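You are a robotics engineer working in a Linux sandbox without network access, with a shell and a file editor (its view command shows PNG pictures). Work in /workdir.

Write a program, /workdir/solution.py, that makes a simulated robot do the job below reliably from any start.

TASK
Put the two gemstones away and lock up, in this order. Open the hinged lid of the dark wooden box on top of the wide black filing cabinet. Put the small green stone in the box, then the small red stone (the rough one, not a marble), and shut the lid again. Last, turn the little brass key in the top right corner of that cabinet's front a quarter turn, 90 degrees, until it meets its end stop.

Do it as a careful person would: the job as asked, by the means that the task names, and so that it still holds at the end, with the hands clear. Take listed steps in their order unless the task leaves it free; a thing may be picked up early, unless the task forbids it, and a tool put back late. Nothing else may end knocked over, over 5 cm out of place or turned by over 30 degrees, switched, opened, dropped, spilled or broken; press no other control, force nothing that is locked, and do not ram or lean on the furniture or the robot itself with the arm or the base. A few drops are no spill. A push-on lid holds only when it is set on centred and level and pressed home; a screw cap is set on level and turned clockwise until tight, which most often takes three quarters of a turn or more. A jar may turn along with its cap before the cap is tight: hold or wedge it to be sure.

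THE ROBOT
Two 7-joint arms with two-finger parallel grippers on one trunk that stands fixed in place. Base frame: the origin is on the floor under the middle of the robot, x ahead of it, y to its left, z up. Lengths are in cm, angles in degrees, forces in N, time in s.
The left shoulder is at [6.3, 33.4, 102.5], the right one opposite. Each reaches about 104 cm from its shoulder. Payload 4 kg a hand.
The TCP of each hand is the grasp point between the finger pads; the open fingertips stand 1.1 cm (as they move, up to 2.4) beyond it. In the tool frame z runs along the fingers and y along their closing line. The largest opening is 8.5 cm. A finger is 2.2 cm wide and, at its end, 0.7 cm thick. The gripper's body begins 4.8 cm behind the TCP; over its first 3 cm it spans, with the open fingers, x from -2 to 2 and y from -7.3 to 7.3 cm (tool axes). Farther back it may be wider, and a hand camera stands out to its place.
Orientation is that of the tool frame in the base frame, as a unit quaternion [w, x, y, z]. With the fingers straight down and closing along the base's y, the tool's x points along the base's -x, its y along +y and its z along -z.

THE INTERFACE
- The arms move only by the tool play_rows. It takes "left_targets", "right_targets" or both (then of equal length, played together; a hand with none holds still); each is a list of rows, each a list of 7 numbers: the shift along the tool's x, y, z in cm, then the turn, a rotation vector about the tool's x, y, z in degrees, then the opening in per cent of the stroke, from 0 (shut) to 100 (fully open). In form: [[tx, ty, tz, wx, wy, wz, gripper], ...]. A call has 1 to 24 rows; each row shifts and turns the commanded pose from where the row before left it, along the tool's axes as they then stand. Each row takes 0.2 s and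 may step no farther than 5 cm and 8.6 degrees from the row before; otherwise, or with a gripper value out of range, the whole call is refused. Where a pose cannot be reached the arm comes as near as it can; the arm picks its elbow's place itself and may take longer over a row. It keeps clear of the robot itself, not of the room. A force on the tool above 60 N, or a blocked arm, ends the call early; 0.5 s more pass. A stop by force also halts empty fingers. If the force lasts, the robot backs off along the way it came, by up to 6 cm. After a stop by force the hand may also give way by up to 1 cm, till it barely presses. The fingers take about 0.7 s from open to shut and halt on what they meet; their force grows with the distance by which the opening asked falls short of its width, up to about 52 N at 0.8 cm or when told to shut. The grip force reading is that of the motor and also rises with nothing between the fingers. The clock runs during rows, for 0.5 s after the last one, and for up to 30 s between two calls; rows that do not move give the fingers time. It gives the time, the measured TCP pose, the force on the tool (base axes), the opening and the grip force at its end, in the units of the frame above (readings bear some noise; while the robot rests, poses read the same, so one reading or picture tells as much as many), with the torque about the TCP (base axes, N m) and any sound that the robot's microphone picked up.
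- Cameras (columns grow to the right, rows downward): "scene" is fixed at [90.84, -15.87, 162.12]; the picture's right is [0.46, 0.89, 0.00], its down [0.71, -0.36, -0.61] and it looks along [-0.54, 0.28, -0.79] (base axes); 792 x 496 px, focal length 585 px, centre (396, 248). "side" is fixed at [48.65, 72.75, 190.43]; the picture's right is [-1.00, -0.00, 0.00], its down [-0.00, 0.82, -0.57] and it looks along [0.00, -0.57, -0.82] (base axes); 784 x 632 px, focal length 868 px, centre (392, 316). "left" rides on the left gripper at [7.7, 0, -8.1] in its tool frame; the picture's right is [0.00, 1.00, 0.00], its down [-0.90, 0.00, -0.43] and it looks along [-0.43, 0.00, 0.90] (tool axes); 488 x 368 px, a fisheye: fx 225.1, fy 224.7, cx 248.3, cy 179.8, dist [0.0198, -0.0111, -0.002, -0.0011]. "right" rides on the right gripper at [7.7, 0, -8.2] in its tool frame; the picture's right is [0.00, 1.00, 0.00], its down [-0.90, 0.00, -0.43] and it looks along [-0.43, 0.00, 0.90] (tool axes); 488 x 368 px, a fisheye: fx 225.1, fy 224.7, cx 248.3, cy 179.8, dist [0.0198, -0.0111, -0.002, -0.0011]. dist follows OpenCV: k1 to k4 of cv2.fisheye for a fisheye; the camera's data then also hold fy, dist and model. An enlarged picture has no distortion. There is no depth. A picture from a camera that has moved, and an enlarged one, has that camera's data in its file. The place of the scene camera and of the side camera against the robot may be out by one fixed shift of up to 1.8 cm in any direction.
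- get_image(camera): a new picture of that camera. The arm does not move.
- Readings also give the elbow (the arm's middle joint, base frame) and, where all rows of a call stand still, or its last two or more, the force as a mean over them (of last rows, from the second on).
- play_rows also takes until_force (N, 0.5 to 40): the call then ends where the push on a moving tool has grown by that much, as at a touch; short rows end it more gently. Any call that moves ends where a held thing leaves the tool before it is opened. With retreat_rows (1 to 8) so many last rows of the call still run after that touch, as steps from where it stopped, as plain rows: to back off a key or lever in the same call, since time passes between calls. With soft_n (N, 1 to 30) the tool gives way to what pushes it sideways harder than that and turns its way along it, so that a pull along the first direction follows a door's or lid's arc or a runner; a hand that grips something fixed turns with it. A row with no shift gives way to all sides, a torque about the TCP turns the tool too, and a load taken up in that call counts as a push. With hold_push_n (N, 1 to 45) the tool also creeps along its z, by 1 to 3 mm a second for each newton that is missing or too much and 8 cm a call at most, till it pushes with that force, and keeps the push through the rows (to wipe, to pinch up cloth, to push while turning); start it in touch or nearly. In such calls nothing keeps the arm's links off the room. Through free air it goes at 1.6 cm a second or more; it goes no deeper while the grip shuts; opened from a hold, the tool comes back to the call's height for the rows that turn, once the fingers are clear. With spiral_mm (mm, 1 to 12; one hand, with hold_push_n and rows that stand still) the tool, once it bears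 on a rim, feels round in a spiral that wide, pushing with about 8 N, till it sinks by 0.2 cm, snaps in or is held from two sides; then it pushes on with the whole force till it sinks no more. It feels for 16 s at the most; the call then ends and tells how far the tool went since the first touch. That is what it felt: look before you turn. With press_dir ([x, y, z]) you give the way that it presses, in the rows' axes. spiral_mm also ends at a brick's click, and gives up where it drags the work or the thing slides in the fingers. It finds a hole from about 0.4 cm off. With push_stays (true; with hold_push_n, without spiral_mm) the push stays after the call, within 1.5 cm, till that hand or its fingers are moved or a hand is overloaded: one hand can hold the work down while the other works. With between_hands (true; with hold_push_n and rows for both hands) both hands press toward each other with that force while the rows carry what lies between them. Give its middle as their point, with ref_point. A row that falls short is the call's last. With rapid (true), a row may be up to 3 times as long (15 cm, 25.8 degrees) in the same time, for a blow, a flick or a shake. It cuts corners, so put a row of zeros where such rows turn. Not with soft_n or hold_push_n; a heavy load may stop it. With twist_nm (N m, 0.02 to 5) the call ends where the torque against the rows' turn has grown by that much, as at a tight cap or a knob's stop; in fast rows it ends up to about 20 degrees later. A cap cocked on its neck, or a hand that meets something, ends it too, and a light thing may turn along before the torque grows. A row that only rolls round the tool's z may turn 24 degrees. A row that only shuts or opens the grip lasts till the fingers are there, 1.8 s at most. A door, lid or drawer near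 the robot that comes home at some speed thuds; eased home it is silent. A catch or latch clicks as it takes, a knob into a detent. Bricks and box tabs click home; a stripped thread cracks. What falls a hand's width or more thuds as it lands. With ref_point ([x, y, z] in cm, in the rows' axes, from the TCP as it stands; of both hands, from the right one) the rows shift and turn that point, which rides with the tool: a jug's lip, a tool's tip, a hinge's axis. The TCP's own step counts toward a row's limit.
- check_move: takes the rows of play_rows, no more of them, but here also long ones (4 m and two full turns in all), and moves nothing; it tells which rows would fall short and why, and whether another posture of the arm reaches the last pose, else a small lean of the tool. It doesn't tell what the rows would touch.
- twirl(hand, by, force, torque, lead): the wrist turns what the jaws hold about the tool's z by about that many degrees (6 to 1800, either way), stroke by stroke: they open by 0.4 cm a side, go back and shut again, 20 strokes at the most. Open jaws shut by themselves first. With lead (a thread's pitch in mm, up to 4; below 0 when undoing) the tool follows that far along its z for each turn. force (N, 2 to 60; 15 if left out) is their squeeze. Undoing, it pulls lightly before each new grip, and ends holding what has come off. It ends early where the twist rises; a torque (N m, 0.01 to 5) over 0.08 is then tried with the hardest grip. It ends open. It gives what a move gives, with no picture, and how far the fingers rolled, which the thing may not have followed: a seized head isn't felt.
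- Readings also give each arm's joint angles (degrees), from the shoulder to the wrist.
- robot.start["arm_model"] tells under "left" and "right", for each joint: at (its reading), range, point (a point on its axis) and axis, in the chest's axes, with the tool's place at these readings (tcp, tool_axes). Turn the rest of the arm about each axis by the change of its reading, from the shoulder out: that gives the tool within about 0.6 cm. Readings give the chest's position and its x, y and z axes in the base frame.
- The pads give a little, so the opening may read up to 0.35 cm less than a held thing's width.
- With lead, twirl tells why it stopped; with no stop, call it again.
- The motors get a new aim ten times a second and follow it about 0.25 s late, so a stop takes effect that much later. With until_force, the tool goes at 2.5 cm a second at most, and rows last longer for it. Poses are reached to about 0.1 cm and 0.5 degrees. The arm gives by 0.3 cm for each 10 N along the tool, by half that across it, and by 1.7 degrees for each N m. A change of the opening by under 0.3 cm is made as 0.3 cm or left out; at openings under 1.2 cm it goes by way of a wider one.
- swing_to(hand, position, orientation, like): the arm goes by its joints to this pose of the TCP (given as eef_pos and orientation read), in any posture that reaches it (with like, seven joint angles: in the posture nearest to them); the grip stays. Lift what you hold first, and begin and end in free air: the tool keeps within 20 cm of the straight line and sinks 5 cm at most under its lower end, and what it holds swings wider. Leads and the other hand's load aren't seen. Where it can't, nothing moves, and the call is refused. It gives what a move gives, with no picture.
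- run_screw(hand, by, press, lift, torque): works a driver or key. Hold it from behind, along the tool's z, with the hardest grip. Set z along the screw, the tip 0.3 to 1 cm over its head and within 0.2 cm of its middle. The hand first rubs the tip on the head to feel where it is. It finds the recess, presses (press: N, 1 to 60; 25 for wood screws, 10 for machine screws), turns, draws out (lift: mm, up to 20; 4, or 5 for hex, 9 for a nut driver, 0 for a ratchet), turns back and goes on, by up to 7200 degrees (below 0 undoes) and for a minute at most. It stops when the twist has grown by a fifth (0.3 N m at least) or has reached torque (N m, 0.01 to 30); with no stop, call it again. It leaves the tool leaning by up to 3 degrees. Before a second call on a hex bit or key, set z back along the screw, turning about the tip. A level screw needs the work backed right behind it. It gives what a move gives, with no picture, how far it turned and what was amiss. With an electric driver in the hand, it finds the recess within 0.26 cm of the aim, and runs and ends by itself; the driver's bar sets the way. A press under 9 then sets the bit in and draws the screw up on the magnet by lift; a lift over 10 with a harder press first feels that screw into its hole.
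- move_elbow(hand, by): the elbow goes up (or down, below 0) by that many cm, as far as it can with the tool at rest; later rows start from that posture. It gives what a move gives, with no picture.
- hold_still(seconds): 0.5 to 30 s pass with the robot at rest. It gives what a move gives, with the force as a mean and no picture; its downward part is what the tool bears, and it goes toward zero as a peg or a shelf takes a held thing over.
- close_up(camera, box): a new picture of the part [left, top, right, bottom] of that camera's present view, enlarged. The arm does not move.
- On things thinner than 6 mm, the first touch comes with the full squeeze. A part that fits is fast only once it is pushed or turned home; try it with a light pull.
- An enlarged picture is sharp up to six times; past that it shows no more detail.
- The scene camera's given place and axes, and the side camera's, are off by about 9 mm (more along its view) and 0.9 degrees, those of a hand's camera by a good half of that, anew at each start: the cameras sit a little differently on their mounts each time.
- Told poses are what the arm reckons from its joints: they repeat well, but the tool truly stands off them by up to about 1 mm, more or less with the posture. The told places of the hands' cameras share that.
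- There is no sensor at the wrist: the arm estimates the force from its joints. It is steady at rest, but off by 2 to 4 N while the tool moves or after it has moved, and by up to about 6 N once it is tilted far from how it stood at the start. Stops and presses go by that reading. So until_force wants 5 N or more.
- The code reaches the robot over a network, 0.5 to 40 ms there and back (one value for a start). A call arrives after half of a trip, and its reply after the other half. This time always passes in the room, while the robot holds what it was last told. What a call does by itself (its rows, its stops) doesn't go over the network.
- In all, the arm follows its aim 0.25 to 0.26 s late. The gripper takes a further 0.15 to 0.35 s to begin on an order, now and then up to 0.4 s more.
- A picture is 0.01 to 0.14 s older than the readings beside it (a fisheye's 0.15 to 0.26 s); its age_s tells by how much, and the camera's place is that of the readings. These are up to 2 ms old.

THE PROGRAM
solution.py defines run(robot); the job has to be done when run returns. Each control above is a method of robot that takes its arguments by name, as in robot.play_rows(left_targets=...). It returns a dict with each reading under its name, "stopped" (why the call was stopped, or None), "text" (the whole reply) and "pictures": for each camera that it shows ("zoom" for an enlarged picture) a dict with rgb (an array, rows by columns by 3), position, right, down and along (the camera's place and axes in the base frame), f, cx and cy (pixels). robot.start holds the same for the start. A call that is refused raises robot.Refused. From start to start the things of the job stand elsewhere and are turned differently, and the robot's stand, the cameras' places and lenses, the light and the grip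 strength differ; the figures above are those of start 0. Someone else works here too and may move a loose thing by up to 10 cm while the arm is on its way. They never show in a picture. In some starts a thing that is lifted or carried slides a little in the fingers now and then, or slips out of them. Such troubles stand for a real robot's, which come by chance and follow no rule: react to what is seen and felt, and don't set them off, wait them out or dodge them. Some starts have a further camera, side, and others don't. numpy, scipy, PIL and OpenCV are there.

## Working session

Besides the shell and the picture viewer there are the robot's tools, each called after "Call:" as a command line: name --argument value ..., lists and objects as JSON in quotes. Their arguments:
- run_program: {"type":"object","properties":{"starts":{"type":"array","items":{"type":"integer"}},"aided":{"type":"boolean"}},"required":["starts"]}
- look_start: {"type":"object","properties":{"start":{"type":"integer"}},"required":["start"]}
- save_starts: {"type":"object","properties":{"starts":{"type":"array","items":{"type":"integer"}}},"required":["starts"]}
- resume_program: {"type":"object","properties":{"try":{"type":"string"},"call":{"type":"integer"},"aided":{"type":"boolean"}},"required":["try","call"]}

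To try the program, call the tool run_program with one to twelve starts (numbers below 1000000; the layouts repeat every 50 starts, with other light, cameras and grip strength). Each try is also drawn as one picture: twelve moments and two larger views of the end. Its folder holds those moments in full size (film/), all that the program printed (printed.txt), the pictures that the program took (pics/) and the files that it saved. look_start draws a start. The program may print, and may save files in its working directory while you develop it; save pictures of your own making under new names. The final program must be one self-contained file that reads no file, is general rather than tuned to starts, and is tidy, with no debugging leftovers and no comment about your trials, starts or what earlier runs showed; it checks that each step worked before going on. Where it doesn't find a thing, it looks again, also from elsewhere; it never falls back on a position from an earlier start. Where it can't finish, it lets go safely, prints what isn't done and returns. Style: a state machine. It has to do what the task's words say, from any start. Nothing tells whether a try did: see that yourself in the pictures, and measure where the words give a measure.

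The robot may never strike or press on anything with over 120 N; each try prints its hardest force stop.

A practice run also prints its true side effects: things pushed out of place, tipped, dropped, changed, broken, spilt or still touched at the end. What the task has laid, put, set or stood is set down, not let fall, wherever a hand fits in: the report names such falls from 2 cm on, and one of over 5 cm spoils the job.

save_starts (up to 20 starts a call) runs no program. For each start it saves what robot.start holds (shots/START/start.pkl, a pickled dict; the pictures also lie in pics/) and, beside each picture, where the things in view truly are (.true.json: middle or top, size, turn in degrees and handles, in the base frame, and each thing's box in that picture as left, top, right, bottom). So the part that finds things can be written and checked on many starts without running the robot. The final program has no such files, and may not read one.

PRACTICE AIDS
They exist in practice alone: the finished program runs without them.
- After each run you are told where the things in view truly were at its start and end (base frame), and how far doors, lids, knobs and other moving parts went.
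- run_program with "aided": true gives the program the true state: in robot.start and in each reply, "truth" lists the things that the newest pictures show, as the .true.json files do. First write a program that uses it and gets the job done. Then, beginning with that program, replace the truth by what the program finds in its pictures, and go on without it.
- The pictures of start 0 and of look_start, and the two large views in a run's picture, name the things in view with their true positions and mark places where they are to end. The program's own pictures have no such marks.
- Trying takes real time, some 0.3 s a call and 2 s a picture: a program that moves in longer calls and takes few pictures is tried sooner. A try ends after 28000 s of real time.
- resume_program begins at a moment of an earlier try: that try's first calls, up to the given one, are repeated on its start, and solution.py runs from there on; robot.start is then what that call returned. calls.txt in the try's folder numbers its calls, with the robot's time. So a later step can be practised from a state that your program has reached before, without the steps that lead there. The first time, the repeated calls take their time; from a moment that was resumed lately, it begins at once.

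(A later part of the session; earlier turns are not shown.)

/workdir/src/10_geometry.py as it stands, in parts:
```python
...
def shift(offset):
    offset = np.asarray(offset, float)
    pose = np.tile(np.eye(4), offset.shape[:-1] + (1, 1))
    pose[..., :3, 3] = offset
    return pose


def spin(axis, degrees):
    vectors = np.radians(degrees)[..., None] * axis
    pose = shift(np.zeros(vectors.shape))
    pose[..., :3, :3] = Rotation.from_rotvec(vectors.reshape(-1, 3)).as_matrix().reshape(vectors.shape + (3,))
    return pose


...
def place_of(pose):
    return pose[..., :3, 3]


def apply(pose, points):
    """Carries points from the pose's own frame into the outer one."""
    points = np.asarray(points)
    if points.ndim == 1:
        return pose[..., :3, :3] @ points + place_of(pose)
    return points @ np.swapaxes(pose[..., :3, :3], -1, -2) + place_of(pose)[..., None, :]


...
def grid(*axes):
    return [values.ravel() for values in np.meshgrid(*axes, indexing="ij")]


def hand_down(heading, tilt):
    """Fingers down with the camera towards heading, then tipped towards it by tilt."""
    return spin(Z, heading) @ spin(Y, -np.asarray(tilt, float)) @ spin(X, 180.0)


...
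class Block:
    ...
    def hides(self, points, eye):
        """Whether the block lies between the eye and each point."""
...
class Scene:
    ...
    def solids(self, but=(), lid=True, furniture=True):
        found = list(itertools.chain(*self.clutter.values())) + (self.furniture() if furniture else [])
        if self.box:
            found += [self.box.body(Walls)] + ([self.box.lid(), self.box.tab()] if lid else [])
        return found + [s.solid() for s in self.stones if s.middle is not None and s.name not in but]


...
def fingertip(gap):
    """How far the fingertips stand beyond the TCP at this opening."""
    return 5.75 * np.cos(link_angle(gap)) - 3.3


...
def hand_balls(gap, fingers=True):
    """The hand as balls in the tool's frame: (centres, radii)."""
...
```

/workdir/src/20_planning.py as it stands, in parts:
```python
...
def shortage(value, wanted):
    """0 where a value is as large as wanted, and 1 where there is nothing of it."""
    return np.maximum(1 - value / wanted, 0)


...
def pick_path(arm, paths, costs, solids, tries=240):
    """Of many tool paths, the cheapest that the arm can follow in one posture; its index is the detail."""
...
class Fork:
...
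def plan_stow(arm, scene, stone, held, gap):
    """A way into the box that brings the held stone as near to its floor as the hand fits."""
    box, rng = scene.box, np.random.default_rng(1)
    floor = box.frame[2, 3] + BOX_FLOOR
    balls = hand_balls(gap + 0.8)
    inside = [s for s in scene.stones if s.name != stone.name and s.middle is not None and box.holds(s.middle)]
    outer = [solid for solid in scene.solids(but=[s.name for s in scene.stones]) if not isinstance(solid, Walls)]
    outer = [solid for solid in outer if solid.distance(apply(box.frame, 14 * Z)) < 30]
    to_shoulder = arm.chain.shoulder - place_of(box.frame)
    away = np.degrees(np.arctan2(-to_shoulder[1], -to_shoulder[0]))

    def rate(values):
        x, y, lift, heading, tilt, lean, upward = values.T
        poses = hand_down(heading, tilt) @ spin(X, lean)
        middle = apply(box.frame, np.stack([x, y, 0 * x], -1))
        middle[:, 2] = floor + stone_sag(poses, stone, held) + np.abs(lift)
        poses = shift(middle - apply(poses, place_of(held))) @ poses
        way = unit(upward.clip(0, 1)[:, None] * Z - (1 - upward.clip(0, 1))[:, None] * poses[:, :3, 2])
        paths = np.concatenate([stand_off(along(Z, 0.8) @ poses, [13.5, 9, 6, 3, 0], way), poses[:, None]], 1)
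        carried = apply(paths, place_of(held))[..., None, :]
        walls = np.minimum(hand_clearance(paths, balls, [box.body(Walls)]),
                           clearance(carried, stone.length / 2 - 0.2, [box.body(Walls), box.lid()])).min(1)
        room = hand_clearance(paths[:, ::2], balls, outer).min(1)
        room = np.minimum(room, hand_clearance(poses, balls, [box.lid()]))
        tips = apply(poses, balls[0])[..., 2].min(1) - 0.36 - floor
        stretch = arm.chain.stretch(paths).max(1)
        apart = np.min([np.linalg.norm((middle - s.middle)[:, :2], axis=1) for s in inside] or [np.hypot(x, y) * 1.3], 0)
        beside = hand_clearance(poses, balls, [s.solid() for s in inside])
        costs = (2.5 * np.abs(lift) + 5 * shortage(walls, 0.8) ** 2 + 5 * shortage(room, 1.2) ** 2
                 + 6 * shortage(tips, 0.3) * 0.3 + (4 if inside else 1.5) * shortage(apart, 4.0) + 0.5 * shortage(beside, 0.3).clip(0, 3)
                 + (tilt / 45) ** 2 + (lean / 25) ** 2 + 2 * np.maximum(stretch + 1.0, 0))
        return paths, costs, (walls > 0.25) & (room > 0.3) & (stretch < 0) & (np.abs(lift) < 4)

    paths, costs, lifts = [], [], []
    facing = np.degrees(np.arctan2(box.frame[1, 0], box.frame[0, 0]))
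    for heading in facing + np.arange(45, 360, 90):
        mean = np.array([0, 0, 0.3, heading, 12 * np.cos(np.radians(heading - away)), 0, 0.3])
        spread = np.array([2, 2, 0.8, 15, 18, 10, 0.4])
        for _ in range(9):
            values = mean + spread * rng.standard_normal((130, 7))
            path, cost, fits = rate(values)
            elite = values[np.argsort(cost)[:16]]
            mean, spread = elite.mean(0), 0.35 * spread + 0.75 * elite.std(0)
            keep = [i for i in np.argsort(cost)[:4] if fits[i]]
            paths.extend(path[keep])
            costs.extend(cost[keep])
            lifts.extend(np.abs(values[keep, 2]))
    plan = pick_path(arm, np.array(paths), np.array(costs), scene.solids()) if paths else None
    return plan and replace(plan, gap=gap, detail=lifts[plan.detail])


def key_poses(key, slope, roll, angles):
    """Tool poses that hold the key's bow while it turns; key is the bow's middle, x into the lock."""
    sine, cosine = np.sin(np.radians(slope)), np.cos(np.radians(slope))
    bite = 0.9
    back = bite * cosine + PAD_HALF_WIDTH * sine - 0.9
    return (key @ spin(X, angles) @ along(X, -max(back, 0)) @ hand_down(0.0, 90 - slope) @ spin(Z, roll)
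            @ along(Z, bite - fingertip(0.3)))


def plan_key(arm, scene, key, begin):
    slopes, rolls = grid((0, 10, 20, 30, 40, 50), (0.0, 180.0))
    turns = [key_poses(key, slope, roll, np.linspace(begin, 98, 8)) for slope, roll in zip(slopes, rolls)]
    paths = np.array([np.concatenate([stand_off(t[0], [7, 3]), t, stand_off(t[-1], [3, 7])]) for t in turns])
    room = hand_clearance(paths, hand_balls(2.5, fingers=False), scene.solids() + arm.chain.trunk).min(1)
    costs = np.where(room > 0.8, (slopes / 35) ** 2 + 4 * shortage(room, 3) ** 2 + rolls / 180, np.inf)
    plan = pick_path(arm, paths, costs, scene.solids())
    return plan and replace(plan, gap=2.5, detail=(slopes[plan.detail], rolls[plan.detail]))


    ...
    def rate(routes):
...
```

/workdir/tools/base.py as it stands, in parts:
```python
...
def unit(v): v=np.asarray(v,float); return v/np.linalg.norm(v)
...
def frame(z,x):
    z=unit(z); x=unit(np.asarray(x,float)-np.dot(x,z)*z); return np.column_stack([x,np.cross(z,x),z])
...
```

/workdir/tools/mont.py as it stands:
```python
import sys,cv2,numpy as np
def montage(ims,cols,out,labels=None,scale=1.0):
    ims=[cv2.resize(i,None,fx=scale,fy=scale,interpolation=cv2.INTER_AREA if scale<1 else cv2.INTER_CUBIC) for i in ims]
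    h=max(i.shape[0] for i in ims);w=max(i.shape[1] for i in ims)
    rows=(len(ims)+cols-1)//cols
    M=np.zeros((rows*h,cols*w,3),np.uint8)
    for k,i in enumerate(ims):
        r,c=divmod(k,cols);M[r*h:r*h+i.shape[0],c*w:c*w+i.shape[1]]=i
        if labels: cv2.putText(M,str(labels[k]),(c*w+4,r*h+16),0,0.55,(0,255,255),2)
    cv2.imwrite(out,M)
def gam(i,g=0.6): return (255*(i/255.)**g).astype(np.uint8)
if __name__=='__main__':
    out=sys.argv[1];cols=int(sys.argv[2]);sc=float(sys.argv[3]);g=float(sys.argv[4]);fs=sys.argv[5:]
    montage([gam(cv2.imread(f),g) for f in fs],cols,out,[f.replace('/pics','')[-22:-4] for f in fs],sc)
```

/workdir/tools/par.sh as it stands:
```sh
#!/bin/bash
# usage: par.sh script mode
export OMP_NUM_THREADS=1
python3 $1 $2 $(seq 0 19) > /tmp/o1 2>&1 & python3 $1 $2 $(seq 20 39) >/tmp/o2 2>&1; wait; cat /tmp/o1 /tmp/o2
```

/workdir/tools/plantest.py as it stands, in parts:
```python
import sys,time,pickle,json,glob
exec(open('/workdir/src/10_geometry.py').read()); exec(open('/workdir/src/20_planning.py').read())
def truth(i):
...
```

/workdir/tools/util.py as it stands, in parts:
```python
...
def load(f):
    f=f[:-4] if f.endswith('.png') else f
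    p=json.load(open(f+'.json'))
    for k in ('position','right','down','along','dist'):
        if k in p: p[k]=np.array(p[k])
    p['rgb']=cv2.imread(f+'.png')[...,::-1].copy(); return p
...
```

```bash
cd /workdir
python3 - <<'E'
s=open('src/20_planning.py').read()
a=s.index("    paths, costs, lifts = [], [], []"); b=s.index("def key_poses")
s=s[:a]+'''    facing = np.degrees(np.arctan2(box.frame[1, 0], box.frame[0, 0]))
    found = []
    for heading in facing + np.arange(45, 360, 90):
        off = np.radians(heading - away)
        mean = np.array([0, 0, 0.3, heading, 15 * np.cos(off), 15 * np.sin(off), 0.3])
        for effort in (1, 3):
            values, costs = refine(lambda values: rate(values)[1], mean, [2.5, 2.5, effort, 18, 18, 15, 0.4],
                                   rounds=6 + 3 * effort, count=110 * effort, seed=int(heading) % 360)
            paths, costs, fits = rate(values[:60:4])
            found += [(paths[i], costs[i], abs(values[4 * i, 2])) for i in np.flatnonzero(fits)]
            if min((cost for _, cost, _ in found), default=99) < 5:
                break
    if not found:
        return None
    paths, costs, lifts = map(np.array, zip(*found))
    plan = pick_path(arm, paths, costs, scene.solids())
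    return plan and replace(plan, gap=gap, detail=lifts[plan.detail])


'''+s[b:]
s=s.replace("    box, rng = scene.box, np.random.default_rng(1)\n","    box = scene.box\n")
s=s.replace("+ (tilt / 45) ** 2 + (lean / 25) ** 2 + 2 * np.maximum(stretch + 1.0, 0))","+ (tilt / 45) ** 2 + (lean / 30) ** 2 + np.maximum(stretch + 0.8, 0) + 5 * np.maximum(stretch, 0))")
s=s.replace("slopes, rolls = grid((0, 10, 20, 30, 40, 50), (0.0, 180.0))","slopes, rolls = grid(np.arange(10, 91, 10), (0.0, 180.0))")
s=s.replace("(slopes / 35) ** 2 + 4 * shortage(room, 3)","(slopes / 70) ** 2 + 4 * shortage(room, 1.5)").replace("costs = np.where(room > 0.8,","costs = np.where(room > 0.4,")
open('src/20_planning.py','w').write(s)
s=open('src/10_geometry.py').read()
s=s.replace('''def hand_down(''','''def refine(rate, mean, spread, rounds, count, seed=0):
    """Seeks the least cost by sampling ever closer round the best samples; returns all of them, best first."""
    rng, mean = np.random.default_rng(seed), np.array(mean, float)
    samples, costs, scatter = mean[None], rate(mean[None]), np.diag(np.square(spread))
    for _ in range(rounds):
        new = rng.multivariate_normal(mean, scatter, count)
        samples, costs = np.concatenate([samples, new]), np.concatenate([costs, rate(new)])
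        order = np.argsort(costs)
        samples, costs = samples[order], costs[order]
        elite = samples[:max(count // 8, 6)]
        mean, scatter = elite.mean(0), 0.25 * scatter + 1.1 * np.cov(elite.T)
    return samples, costs


def hand_down(''',1)
open('src/10_geometry.py','w').write(s)
E
export OMP_NUM_THREADS=1; python3 tools/plantest.py rest 0 1 2 3 5 14 > /tmp/o1 2>&1 & python3 tools/plantest.py rest 17 18 19 26 32 35 39 >/tmp/o2 2>&1; wait; cat /tmp/o1 /tmp/o2
```

```text
[ 23.9 -22.    0.5 123.9  19.1  46.1 -32.7] [ 21.1 -22.   -1.  123.8  17.6  45.6 -30.9]
0 r:c2.9 t20 s1.3 lift0.0 || r:c3.2 t40 s1.4 lift0.0 || key (2.9, array([70.,  0.])) t2.0
1 r:c0.6 t10 s0.8 lift0.0 || r:c1.1 t20 s2.0 lift0.0 || key (3.7, array([90.,  0.])) t1.9
2 r:c2.7 t10 s1.0 lift0.0 || r:c1.6 t-10 s0.9 lift0.0 || key (7.3, array([ 70., 180.])) t2.2
3 r:c0.6 t0 s0.7 lift0.0 || r:c0.8 t0 s0.7 lift0.0 || key (3.2, array([90.,  0.])) t4.2
5 r:c0.7 t10 s0.7 lift0.0 || r:c0.5 t10 s0.8 lift0.0 || key (3.7, array([90.,  0.])) t2.0
14 r:c0.8 t0 s0.9 lift0.0 || r:c0.8 t0 s1.0 lift0.0 || key (3.2, array([90.,  0.])) t3.9
[ 23.9 -22.    0.5 123.9  19.1  46.1 -32.7] [ 21.1 -22.   -1.  123.8  17.6  45.6 -30.9]
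17 r:c1.1 t10 s1.2 lift0.0 || r:c1.5 t-20 s2.0 lift0.4 || key (2.0, array([80.,  0.])) t2.2
18 r:c0.8 t0 s5.1 lift1.1 || r:c1.0 t20 s0.5 lift0.0 || key (3.7, array([90.,  0.])) t2.7
19 r:c0.6 t10 s1.4 lift0.0 || r:- l:c6.8 t50 s0.8 lift0.0 || key (3.7, array([60.,  0.])) t1.6
26 r:c0.5 t0 s1.2 lift0.0 || r:c2.8 t20 s0.9 lift0.0 || key (3.2, array([90.,  0.])) t1.9
32 r:c0.6 t0 s0.9 lift0.1 || r:- l:c9.1 t50 s2.9 lift0.1 || key (3.2, array([90.,  0.])) t2.0
35 r:c1.7 t30 s1.0 lift0.0 || r:c0.8 t10 s3.2 lift0.7 || key (3.7, array([90.,  0.])) t1.7
39 r:c3.7 t-30 s0.5 lift0.0 || r:c0.7 t0 s0.6 lift0.0 || key (3.2, array([90.,  0.])) t1.9
```

```bash
cd /workdir; python3 - <<'E'
s=open('src/20_planning.py').read()
s=s.replace("middle = apply(box.frame, np.stack([x, y, 0 * x], -1))","middle = apply(box.frame, np.stack([x, y, 0 * x], -1).clip(-5, 5))")
open('src/20_planning.py','w').write(s)
E
tools/par.sh tools/plantest.py rest | cut -c1-125 | sed 's/array//'
```

```text
[ 23.9 -22.    0.5 123.9  19.1  46.1 -32.7] [ 21.1 -22.   -1.  123.8  17.6  45.6 -30.9]
0 r:c2.9 t20 s1.3 lift0.0 || r:c3.2 t40 s1.8 lift0.1 || key (2.9, ([70.,  0.])) t2.0
1 r:c0.6 t10 s1.0 lift0.0 || r:c1.1 t20 s1.5 lift0.1 || key (3.7, ([90.,  0.])) t1.8
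2 r:c2.7 t10 s1.2 lift0.0 || r:c1.6 t-10 s1.3 lift0.0 || key (7.3, ([ 70., 180.])) t2.0
3 r:c0.6 t0 s5.3 lift0.2 || r:c0.8 t0 s9.8 lift2.4 l:c0.9 t10 s12.9 lift4.0 || key (3.2, ([90.,  0.])) t13.1
4 r:c3.2 t30 s0.8 lift0.0 || r:c3.4 t30 s1.0 lift0.0 || key (3.5, ([50.,  0.])) t1.5
5 r:c0.7 t10 s4.3 lift0.6 || r:c0.5 t10 s11.0 lift3.2 l:c0.5 t0 s16.2 lift3.8 || key (3.7, ([90.,  0.])) t11.1
6 r:c1.4 t-20 s0.8 lift0.0 || r:c1.6 t20 s0.9 lift0.0 || key (3.8, ([60.,  0.])) t1.9
7 r:c0.4 t0 s1.0 lift0.1 || r:c0.6 t0 s4.3 lift0.2 || key (3.2, ([90.,  0.])) t2.3
8 r:c4.2 t30 s1.4 lift0.0 || r:c3.7 t30 s2.1 lift0.1 || key (2.0, ([80.,  0.])) t1.4
9 r:c0.6 t10 s1.1 lift0.0 || r:c2.5 t30 s0.7 lift0.0 || key (3.5, ([70.,  0.])) t1.7
10 r:c1.0 t20 s1.0 lift0.0 || r:c2.4 t10 s2.9 lift0.1 || key (2.5, ([50.,  0.])) t1.7
11 r:c1.8 t30 s0.9 lift0.0 || r:c1.5 t20 s1.1 lift0.0 || key (2.5, ([50.,  0.])) t1.5
12 r:c0.5 t0 s1.1 lift0.1 || r:c3.4 t30 s1.5 lift0.0 || key (2.9, ([70.,  0.])) t1.9
13 r:c0.7 t10 s0.8 lift0.0 || r:c0.4 t0 s3.1 lift0.5 || key (3.7, ([90.,  0.])) t2.2
14 r:c0.8 t0 s- l:c0.6 t0 s17.5 lift4.0 || r:c0.8 t0 s- l:c0.7 t0 s- || key (3.2, ([90.,  0.])) t17.2
15 r:c3.0 t20 s0.9 lift0.0 || r:c2.7 t10 s1.5 lift0.0 || key (3.1, ([50.,  0.])) t1.6
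16 r:c4.0 t40 s0.9 lift0.0 || r:c2.4 t10 s1.0 lift0.0 || key (3.1, ([50.,  0.])) t1.5
17 r:c1.1 t10 s1.2 lift0.1 || r:c1.5 t-20 s1.9 lift0.0 || key (2.0, ([80.,  0.])) t1.7
18 r:c0.8 t0 s3.5 lift0.5 || r:c1.0 t20 s6.9 lift0.1 || key (3.7, ([90.,  0.])) t6.0
19 r:c0.6 t10 s1.3 lift0.0 || r:- l:c6.8 t50 s0.8 lift0.0 || key (3.7, ([60.,  0.])) t1.6
[ 23.9 -22.    0.5 123.9  19.1  46.1 -32.7] [ 21.1 -22.   -1.  123.8  17.6  45.6 -30.9]
20 r:c2.9 t20 s1.3 lift0.1 || r:c3.5 t40 s0.8 lift0.1 || key (2.2, ([80.,  0.])) t1.9
21 r:c0.7 t10 s0.9 lift0.0 || r:c9.2 t-50 s0.8 lift0.0 l:c2.9 t30 s0.8 lift0.0 || key (3.1, ([40.,  0.])) t2.2
22 r:c0.7 t10 s1.0 lift0.0 || r:c5.0 t-20 s1.3 lift0.0 || key (3.5, ([70.,  0.])) t1.6
23 r:c0.8 t10 s1.1 lift0.0 || r:c3.3 t-20 s1.1 lift0.0 || key (3.7, ([90.,  0.])) t2.0
24 r:c0.9 t-10 s0.8 lift0.0 || r:c3.6 t40 s0.7 lift0.0 || key (3.5, ([50.,  0.])) t1.7
25 r:c0.8 t10 s1.8 lift0.2 || r:c4.3 t40 s2.6 lift0.1 || key (2.0, ([80.,  0.])) t2.4
26 r:c0.5 t0 s3.2 lift0.2 || r:c2.8 t20 s6.5 lift0.1 l:c0.7 t0 s12.6 lift2.7 || key (3.2, ([90.,  0.])) t6.4
27 r:c1.4 t20 s1.2 lift0.1 || r:c1.2 t0 s1.6 lift0.3 || key (2.9, ([70.,  0.])) t1.6
28 r:c0.5 t10 s1.5 lift0.2 || r:c7.2 t50 s3.0 lift0.0 l:c5.2 t-40 s13.2 lift4.0 || key (2.6, ([80.,  0.])) t6.0
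29 r:c0.9 t10 s0.9 lift0.0 || r:c2.2 t30 s1.3 lift0.1 || key (3.5, ([70.,  0.])) t1.6
30 r:c0.4 t0 s1.4 lift0.1 || r:c0.5 t0 s2.0 lift0.1 || key (3.7, ([90.,  0.])) t2.3
31 r:c2.1 t20 s0.8 lift0.0 || r:c1.3 t20 s1.3 lift0.0 || key (3.2, ([90.,  0.])) t1.6
32 r:c0.6 t0 s0.9 lift0.1 || r:- l:c9.1 t50 s2.9 lift0.1 || key (3.2, ([90.,  0.])) t1.9
33 r:c4.5 t-20 s0.6 lift0.0 || r:c3.4 t30 s0.6 lift0.0 || key (3.5, ([70.,  0.])) t1.5
34 r:c1.7 t-20 s0.6 lift0.0 || r:c2.2 t20 s0.5 lift0.0 || key (5.6, ([ 70., 180.])) t1.6
35 r:c1.7 t30 s2.1 lift0.2 || r:c0.8 t10 s6.1 lift0.6 || key (3.7, ([90.,  0.])) t4.9
36 r:c2.4 t10 s1.0 lift0.0 || r:c5.8 t50 s3.6 lift0.0 l:c4.1 t20 s2.1 lift0.2 || key (2.0, ([80.,  0.])) t2.6
37 r:c0.7 t0 s1.0 lift0.1 || r:c2.1 t20 s1.2 lift0.1 || key (3.7, ([90.,  0.])) t1.8
38 r:c0.6 t0 s1.1 lift0.2 || r:c0.7 t0 s3.1 lift0.2 || key (2.6, ([80.,  0.])) t2.1
39 r:c3.7 t-30 s1.0 lift0.0 || r:c0.7 t0 s3.6 lift0.6 || key (3.2, ([90.,  0.])) t1.9
```

```bash
cd /workdir; cat > src/30_views.py <<'E'

# ---------------------------------------------------------------- pictures

class View:
    """A picture with its camera; mount is the correction of the camera's pose, in its own axes."""

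    def __init__(self, picture, mount=np.eye(4), tool=None, gap=STROKE):
        self.told = shift(picture["position"])
        self.told[:3, :3] = np.transpose([picture["right"], picture["down"], picture["along"]])
        self.pose, self.tool, self.gap = self.told @ mount, tool, gap
        self.focal = np.array([picture["f"], picture.get("fy", picture["f"])])
        self.centre = np.array([picture["cx"], picture["cy"]]) - 0.5
        self.lens = picture["dist"] if picture.get("model") == "fisheye" else None
        self.rgb = picture["rgb"].astype(np.float32)

    @property
    def eye(self):
        return place_of(self.pose)

    def project(self, points, pose=None):
        pose = self.pose if pose is None else pose
        local = (points - place_of(pose)) @ pose[:3, :3]
        flat, depth = local[..., :2], local[..., 2:]
        if self.lens is None:
            return self.centre + self.focal * flat / np.maximum(depth, 0.01)
        radius = np.linalg.norm(flat, axis=-1, keepdims=True) + 1e-9
        angle = np.arctan2(radius, depth)
        return self.centre + self.focal * flat / radius * angle * np.polyval([*self.lens[::-1], 1], angle ** 2)

    def scale(self, points):
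        """Pixels to the cm at these points."""
        return self.focal[0] / np.linalg.norm(points - self.eye, axis=-1)

    @functools.cached_property
    def open(self):
        """1 where the picture shows the room, 0 on the hand itself and outside the lens's circle."""
        mask = np.ones(self.rgb.shape[:2], np.float32)
        if self.lens is not None:
            rows, columns = np.indices(mask.shape)
            mask[np.hypot(columns - self.centre[0], rows - self.centre[1]) > self.focal[0]] = 0
        if self.tool is not None:
            centres, radii = hand_balls(round(self.gap, 1))
            ahead = (centres[:, 2] > -9.6) & (np.abs(centres[:, 0]) < 3)
            centres, radii = apply(self.tool, centres[ahead]), radii[ahead]
            for pixel, radius in zip(self.project(centres), self.scale(centres) * (1.15 * radii + 0.2)):
                cv2.circle(mask, tuple(int(c) for c in pixel.clip(-9999, 9999)), int(radius), 0, -1)
        return mask

    def sees(self, points, blocks=()):
        seen = sample(self.open, self.project(points)) > 0.99
        for block in blocks:
            seen &= ~block.hides(points, self.eye)
        return seen


def sample(image, pixels):
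    """The image at these pixels, interpolated; 0 outside of it."""
    flat = pixels.reshape(-1, 2).astype(np.float32)
    rows = np.pad(flat, ((0, -len(flat) % 1024), (0, 0))).reshape(-1, 1024, 2)
    values = cv2.remap(image, rows, None, cv2.INTER_LINEAR).reshape((-1,) + image.shape[2:])
    return values[:len(flat)].reshape(pixels.shape[:-1] + image.shape[2:])


def blur(image, pixels):
    return cv2.GaussianBlur(image, (0, 0), pixels)


def plane(frame, xs, ys, z=0.0):
    """A raster of points in a frame's xy plane; rows go along x."""
    x, y = np.meshgrid(xs, ys, indexing="ij")
    return apply(frame, np.stack([x, y, np.full(x.shape, z)], -1).reshape(-1, 3)).reshape(x.shape + (3,))
E
cat > tools/dev.py <<'E'
import sys,time,pickle,json,glob,os
sys.path.insert(0,'/workdir/tools')
for _f in sorted(glob.glob('/workdir/src/[0-8]*.py')): exec(compile(open(_f).read(),_f,'exec'))
from mont import montage,gam
np.set_printoptions(precision=2,suppress=True,linewidth=200)
def truth(i):
    T={}
    for f in glob.glob(f'/workdir/shots/{i%50}/pics/*.true.json'):
        for t in json.load(open(f))['things']: T[t['name']]=t
    return T
def true_box(i):
    b=truth(i)['keepsake box']; return Box(shift([*b['centre'][:2],72])@spin(Z,b['yaw']-90.))
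def true_cab(i):
    k=truth(i)['filing cabinet key']['pivot']; return shift([k[0],k[1]-3.5,72])
def meta(i):
    out={}
    for x in pickle.load(open(f'/workdir/runs/008_start{i}/meta.pkl','rb')):
        T=shift(x['pose'][0]); T[:3,:3]=x['pose'][1]; out[x['tag'],x['hand']]=(x['pic'],T,x['gap'])
    return out
SETS=(0,52,103,64,118,69,78,132)
def u8(a,lo=0,hi=255):
    a=np.clip((a-lo)/(hi-lo)*255,0,255).astype(np.uint8)
    return a[...,::-1].copy() if a.ndim==3 else cv2.cvtColor(a,cv2.COLOR_GRAY2BGR)
E
cat > /tmp/a.py <<'E'
exec(open('/workdir/tools/dev.py').read())
ims=[];lab=[]
for i in SETS:
    m=meta(i); cab=true_cab(i)
    for tag in(('ready','left'),('ready','right'),('s0','right'),('s1','right'),('s2','right')):
        p,T,g=m[tag]; v=View(p,tool=T,gap=g)
        P=plane(cab,np.arange(58,-10,-.2),np.arange(58,-10,-.2),5.)
        im=sample(v.rgb*(0.5+.5*v.open[...,None]),v.project(P)); ims.append(gam(u8(im),.6)); lab.append(f'{i}{tag[0]}')
montage(ims[:20],5,'/workdir/view/m1.png',lab[:20]); montage(ims[20:],5,'/workdir/view/m2.png',lab[20:])
E
python3 /tmp/a.py
```

```text
(no output)
```

View /workdir/view/m1.png

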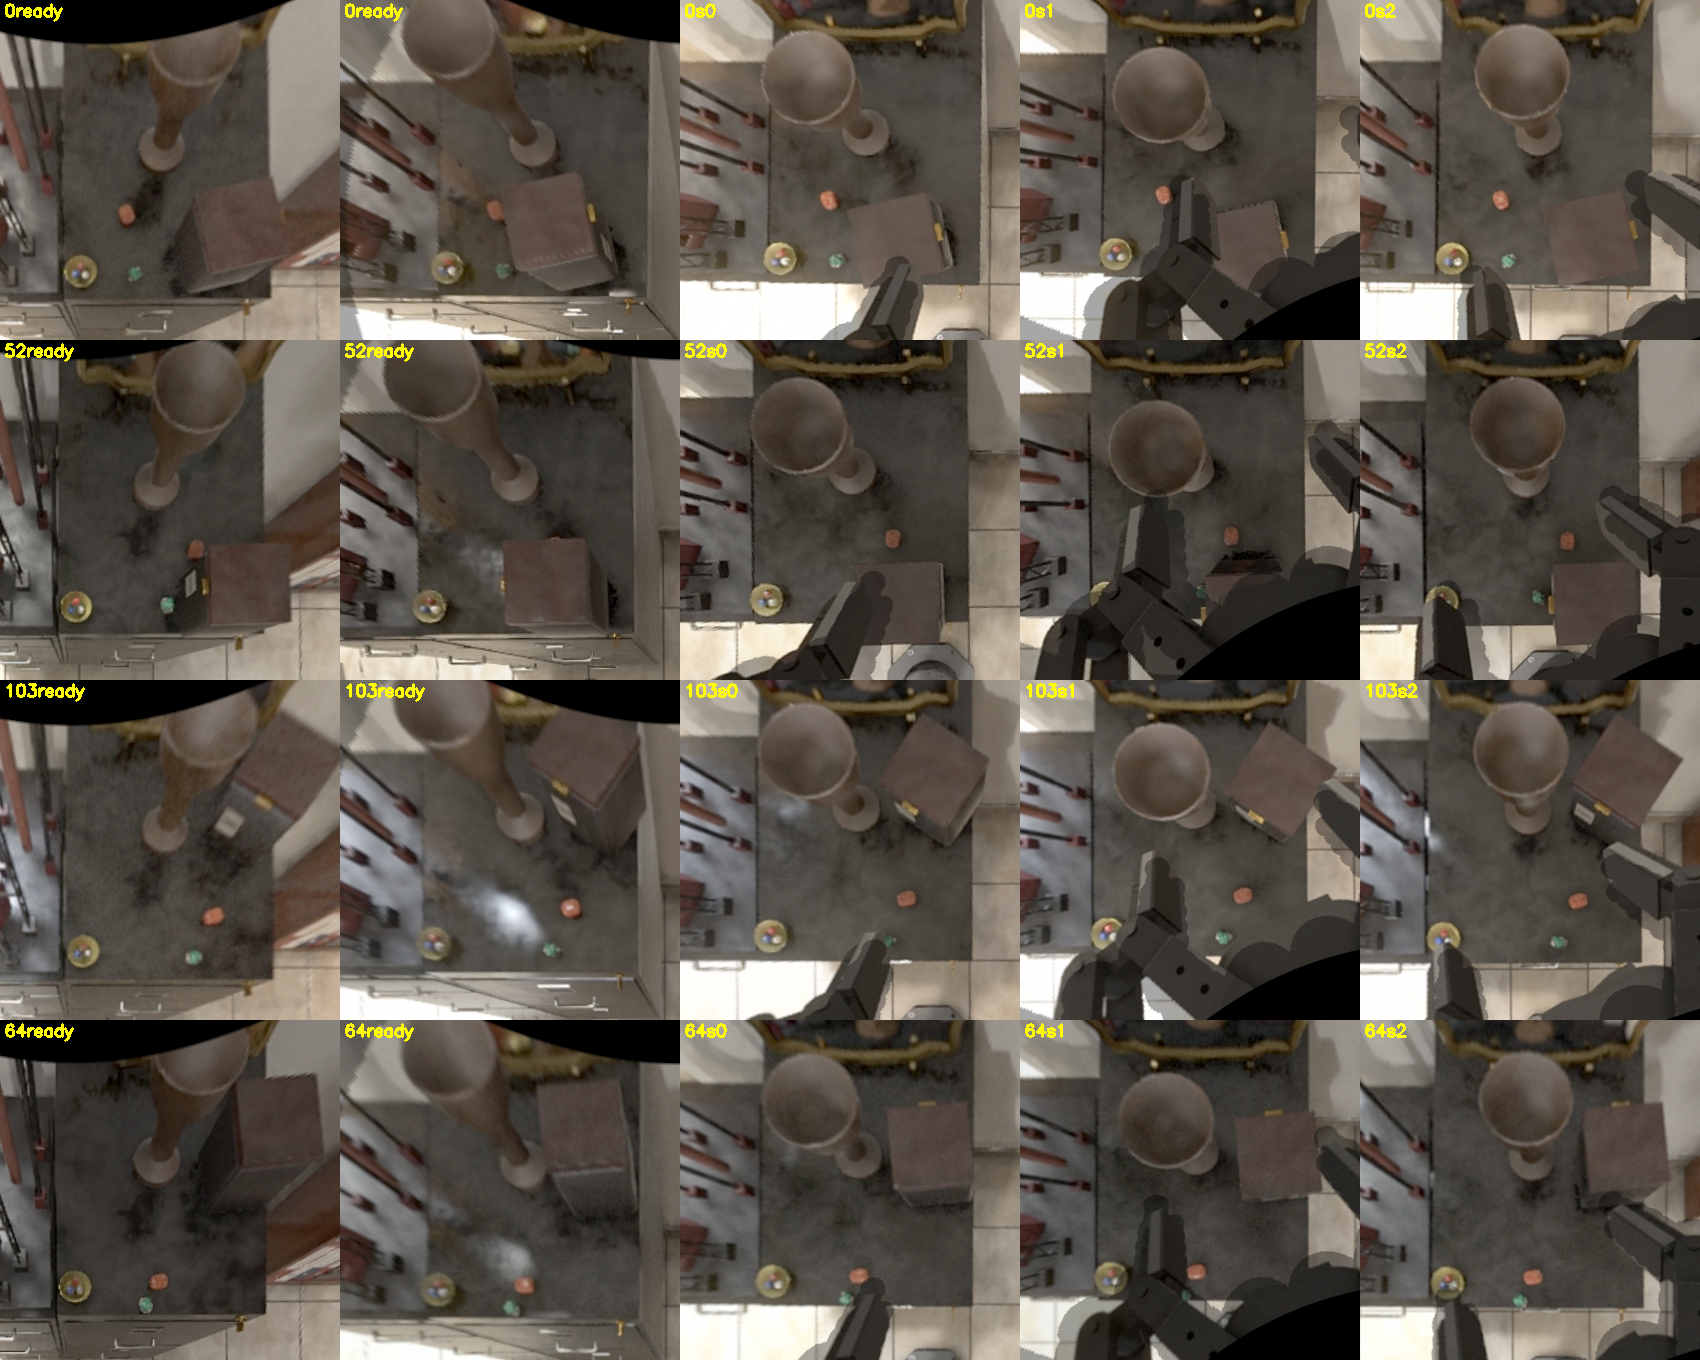

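View /workdir/view/m2.png

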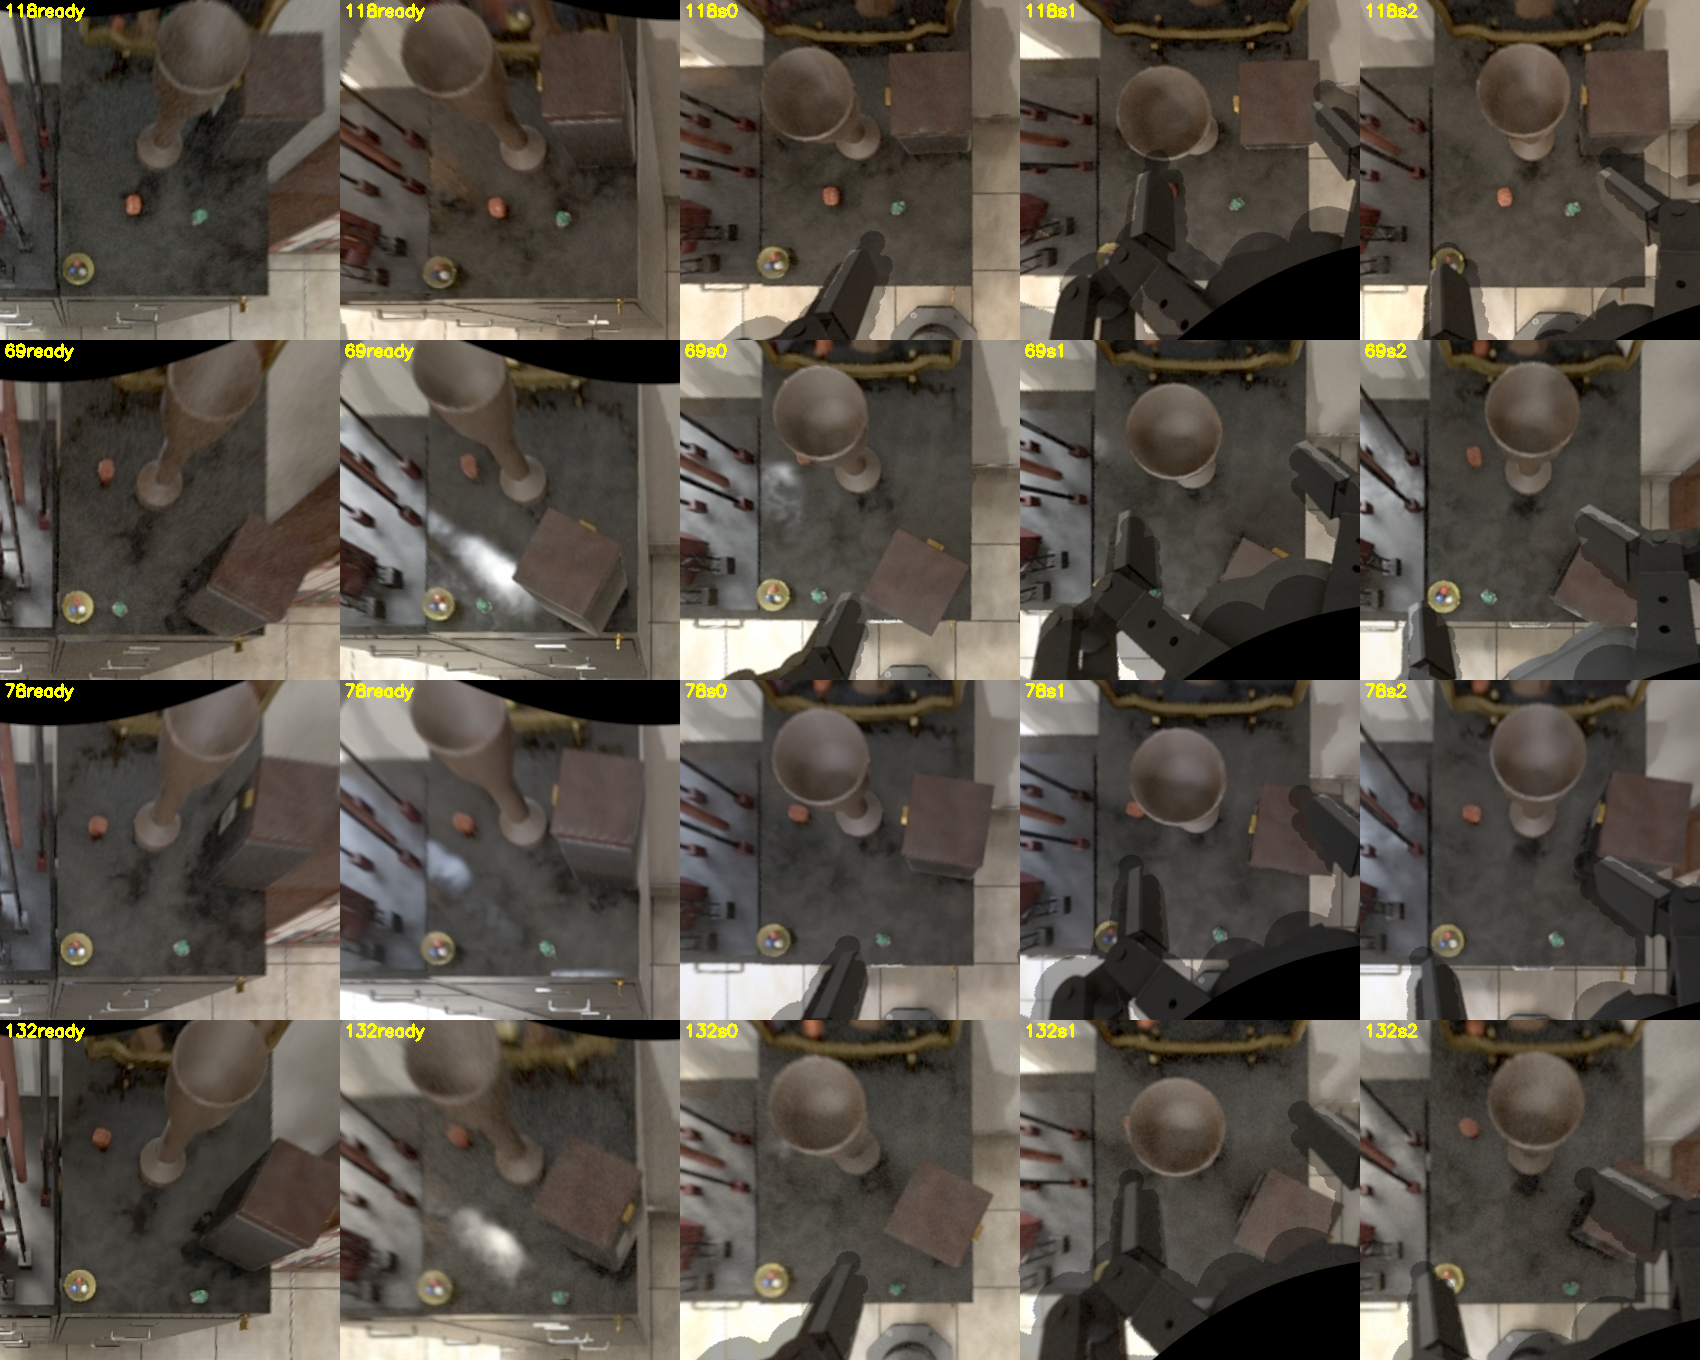

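```bash
cd /workdir; cat >> src/30_views.py <<'E'


def cross_cuts(pixels, offsets):
    """For edges given by their two ends' pixels: the unit normals, and rows of pixels across them."""
    first, last = pixels[..., 0, :], pixels[..., 1, :]
    normal = unit((last - first)[..., ::-1] * [1, -1] + 1e-9)
    spots = np.linspace(first, last, 7, axis=-2)
    return normal, spots[..., None, :, :] + np.asarray(offsets)[:, None, None] * normal[..., None, None, :]


def edge_steps(image, pixels, width):
    """By how much the image changes across each edge."""
    sides = sample(image, cross_cuts(pixels, (-width, width))[1]).mean(-2)
    return np.linalg.norm(sides[..., 1, :] - sides[..., 0, :], axis=-1)


def snap_edges(image, pixels, reach):
    """For each edge, the strongest step in the image within reach: its normal, its line's level, its strength."""
    offsets = np.arange(-np.ceil(2 * reach) - 4, np.ceil(2 * reach) + 5) / 2
    normal, cuts = cross_cuts(pixels, offsets)
    profiles = sample(image, cuts).mean(-2)
    steps = np.linalg.norm(profiles[:, 4:] - profiles[:, :-4], axis=-1)
    peaks = (steps[:, 1:-1] >= steps[:, :-2]) & (steps[:, 1:-1] >= steps[:, 2:])
    best = (peaks * steps[:, 1:-1] * np.exp(-0.5 * (offsets[3:-3] / reach) ** 2)).argmax(1)
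    rows = np.arange(len(best))
    before, peak, after = (steps[rows, best + k] for k in range(3))
    offset = offsets[3:-3][best] + np.clip(0.25 * (after - before) / (2 * peak - before - after + 1e-9), -0.3, 0.3)
    return normal, (normal * pixels.mean(1)).sum(-1) + offset, peak * peaks[rows, best]


def fit_edges(outlines, guess, spread, reaches, contrast=0.12):
    """Fits a model's edges to those in the pictures; returns its values and the share of edges that agree.

    outlines(values) lists, for each picture, its image and a function from values to the edges' end pixels.
    """
    values = guess = np.array(guess, float)
    for reach in reaches:
        marks = [(pixels, *snap_edges(image, pixels(values), reach)) for image, pixels in outlines(values)
                 if len(pixels(values))]
        if not marks:
            return values, 0.0
        weights = np.tanh(np.concatenate([mark[3] for mark in marks]) / contrast) ** 2

        def misses(trial):
            return np.concatenate([(normal * pixels(trial).mean(1)).sum(-1) - level for pixels, normal, level, _ in marks])

        def residuals(trial):
            miss = misses(trial)
            return np.concatenate([weights * miss / 0.6 / np.hypot(1, miss / (0.35 * reach + 0.2)) ** 0.85,
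                                   (trial - guess) / spread])

        values = least_squares(residuals, values, x_scale=spread, max_nfev=25).x
    return values, float(np.mean(weights * (np.abs(misses(values)) < 1.0)))


def pieces(ends, count):
    """Cuts edges, given by their ends, into shorter ones."""
    ends = np.asarray(ends, float)
    cuts = np.linspace(ends[:, 0], ends[:, 1], count + 1, axis=1)
    return np.stack([cuts[:, :-1], cuts[:, 1:]], 2).reshape(-1, 2, 3)


def mount_pose(values):
    values = np.asarray(values)
    return shift(values[..., :3]) @ spin(values[..., 3:], np.ones(values.shape[:-1]))


def pad_outline(gap):
    """The edges of the finger pads that the hand's camera sees against the room."""
    y, tip, edges = gap / 2, fingertip(gap), []
    for side in (1, -1):
        inner, outer = side * y, side * (y + PAD_THICKNESS)
        edges += [[(1.03, inner + 0.12 * side, tip - 0.2), (1.03, outer - 0.12 * side, tip - 0.2)]]
        if gap > 4:
            edges += list(pieces([[(-0.6, inner, tip), (0.6, inner, tip)]], 2))
            edges += list(pieces([[(-1.1, inner, tip - 0.6), (-1.1, inner, tip - 3.2)]], 3))
        else:
            edges += [[(1.1, outer, tip - 0.45), (1.1, outer, tip - 0.9)]]
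    return np.array(edges)


def calibrate(shut, spread):
    """How a hand's camera truly sits, from pictures at one pose with the fingers shut and spread."""
    change = np.abs(np.log(blur(shut.rgb, 0.7) + 25) - np.log(blur(spread.rgb, 0.7) + 25))
    edges = apply(shut.tool, np.concatenate([pad_outline(shut.gap), pad_outline(spread.gap)]))
    local = apply(np.linalg.inv(shut.told), edges.reshape(-1, 3))
    play = np.array([0.35, 0.35, 0.35, 0.35, 0.35, 0.35])

    def pixels(values):
        moved = apply(np.linalg.inv(mount_pose(values)), local)
        return shut.project(moved, np.eye(4)).reshape(moved.shape[:-2] + (-1, 2, 2))

    coarse = blur(np.minimum(change, 0.5), 2.5)

    def rate(values):
        return -edge_steps(coarse, pixels(values), 4.0).mean(-1)

    across, down, depth = grid(np.arange(-1.2, 1.21, 0.06), np.arange(-1.2, 1.21, 0.06), np.arange(-0.9, 0.91, 0.3))
    trials = np.pad(np.stack([across, down, depth], -1), ((0, 0), (0, 3)))
    rough = refine(rate, trials[rate(trials).argmin()], [0.04, 0.04, 0.15, 0, 0, 0.6], rounds=5, count=120)[0][0]
    image = blur(np.abs(shut.rgb - spread.rgb), 0.7) / 120
    found, agreeing = fit_edges(lambda _: [(image, lambda values: pixels(values + rough * (values == 0).all()))],
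                                np.zeros(6), play, (5,))
    return found, agreeing
E
python3 - <<'E'
s=open('/workdir/src/30_views.py').read()
s=s.replace('def fit_edges(outlines, guess, spread, reaches, contrast=0.12):','def fit_edges(outlines, guess, spread, reaches, begin=None, contrast=0.12):')
s=s.replace("    values = guess = np.array(guess, float)\n","    guess = np.array(guess, float)\n    values = guess if begin is None else begin\n")
a=s.index("    found, agreeing = fit_edges(lambda _")
s=s[:a]+'''    found, agreeing = fit_edges(lambda _: [(image, pixels)], np.zeros(6), play, (5, 2.5, 1.5), begin=rough)
    return found, agreeing
'''
open('/workdir/src/30_views.py','w').write(s)
E
cat > /tmp/a.py <<'E'
exec(open('/workdir/tools/dev.py').read())
ims=[];lab=[];M={}
for i in SETS:
    m=meta(i)
    for h in('left','right'):
        a,b=[View(m[t,h][0],tool=m[t,h][1],gap=m[t,h][2]) for t in('fz0','fz100')]
        t=time.time(); f,ag=calibrate(a,b); print(i,h,f,round(ag,2),a.gap,b.gap,round(time.time()-t,2)); M[i,h]=f
        if i in(0,118):
          im=u8((a.rgb+b.rgb)/2)[60:330]; im=cv2.resize(gam(im,.6),None,fx=2,fy=2,interpolation=cv2.INTER_CUBIC)
          for v in(a,b):
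            for e in v.project(apply(v.tool,pad_outline(v.gap)),v.told@mount_pose(f)): cv2.line(im,*[tuple((((q-[0,60])*2+.5)*16).astype(int)) for q in e],(0,255,0),1,cv2.LINE_AA,4)
          ims.append(im)
pickle.dump(M,open('/workdir/runs/mounts.pkl','wb'))
montage(ims,2,'/workdir/view/m1.png')
E
python3 /tmp/a.py
```

```text
0 left [-0.15 -0.12 -0.23  0.09  0.05  0.28] 0.78 0.0 8.52 0.38
0 right [-0.57 -0.05  0.36  0.24 -0.28 -0.5 ] 0.85 0.0 8.52 0.21
52 left [ 0.45  0.09 -0.91 -0.05  0.1   0.19] 0.62 0.0 8.53 0.19
52 right [0.59 0.01 0.44 0.17 0.33 0.21] 0.86 0.0 8.53 0.22
103 left [-0.25  0.1  -0.41  0.11 -0.2  -0.28] 0.72 0.0 8.52 0.22
103 right [-0.16  0.71  0.11  0.02  0.1   0.22] 0.74 0.0 8.52 0.23
64 left [ 0.45 -0.13 -0.19 -0.06  0.25  0.32] 0.63 0.0 8.51 0.19
64 right [ 0.03 -0.48  0.13  0.22 -0.01 -0.2 ] 0.87 0.0 8.51 0.21
118 left [ 0.43 -0.17 -0.43  0.13 -0.01 -0.08] 0.77 0.0 8.51 0.19
118 right [ 0.67 -0.44  0.23  0.32  0.1   0.03] 0.82 0.0 8.48 0.22
69 left [-0.14  0.14 -1.04 -0.23  0.05 -0.05] 0.71 0.0 8.53 0.27
69 right [-0.07  0.62 -0.14  0.05 -0.03 -0.16] 0.67 0.0 8.53 0.19
78 left [-0.18 -0.03  0.    0.01  0.1   0.27] 0.63 0.0 8.49 0.21
78 right [-0.34 -0.27  0.65  0.29 -0.13 -0.1 ] 0.83 0.0 8.53 0.19
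132 left [-0.33  0.04 -0.36 -0.04 -0.16 -0.12] 0.73 0.0 8.51 0.19
132 right [-0.35 -0.13  0.92  0.27  0.09  0.42] 0.84 0.0 8.48 0.25
```

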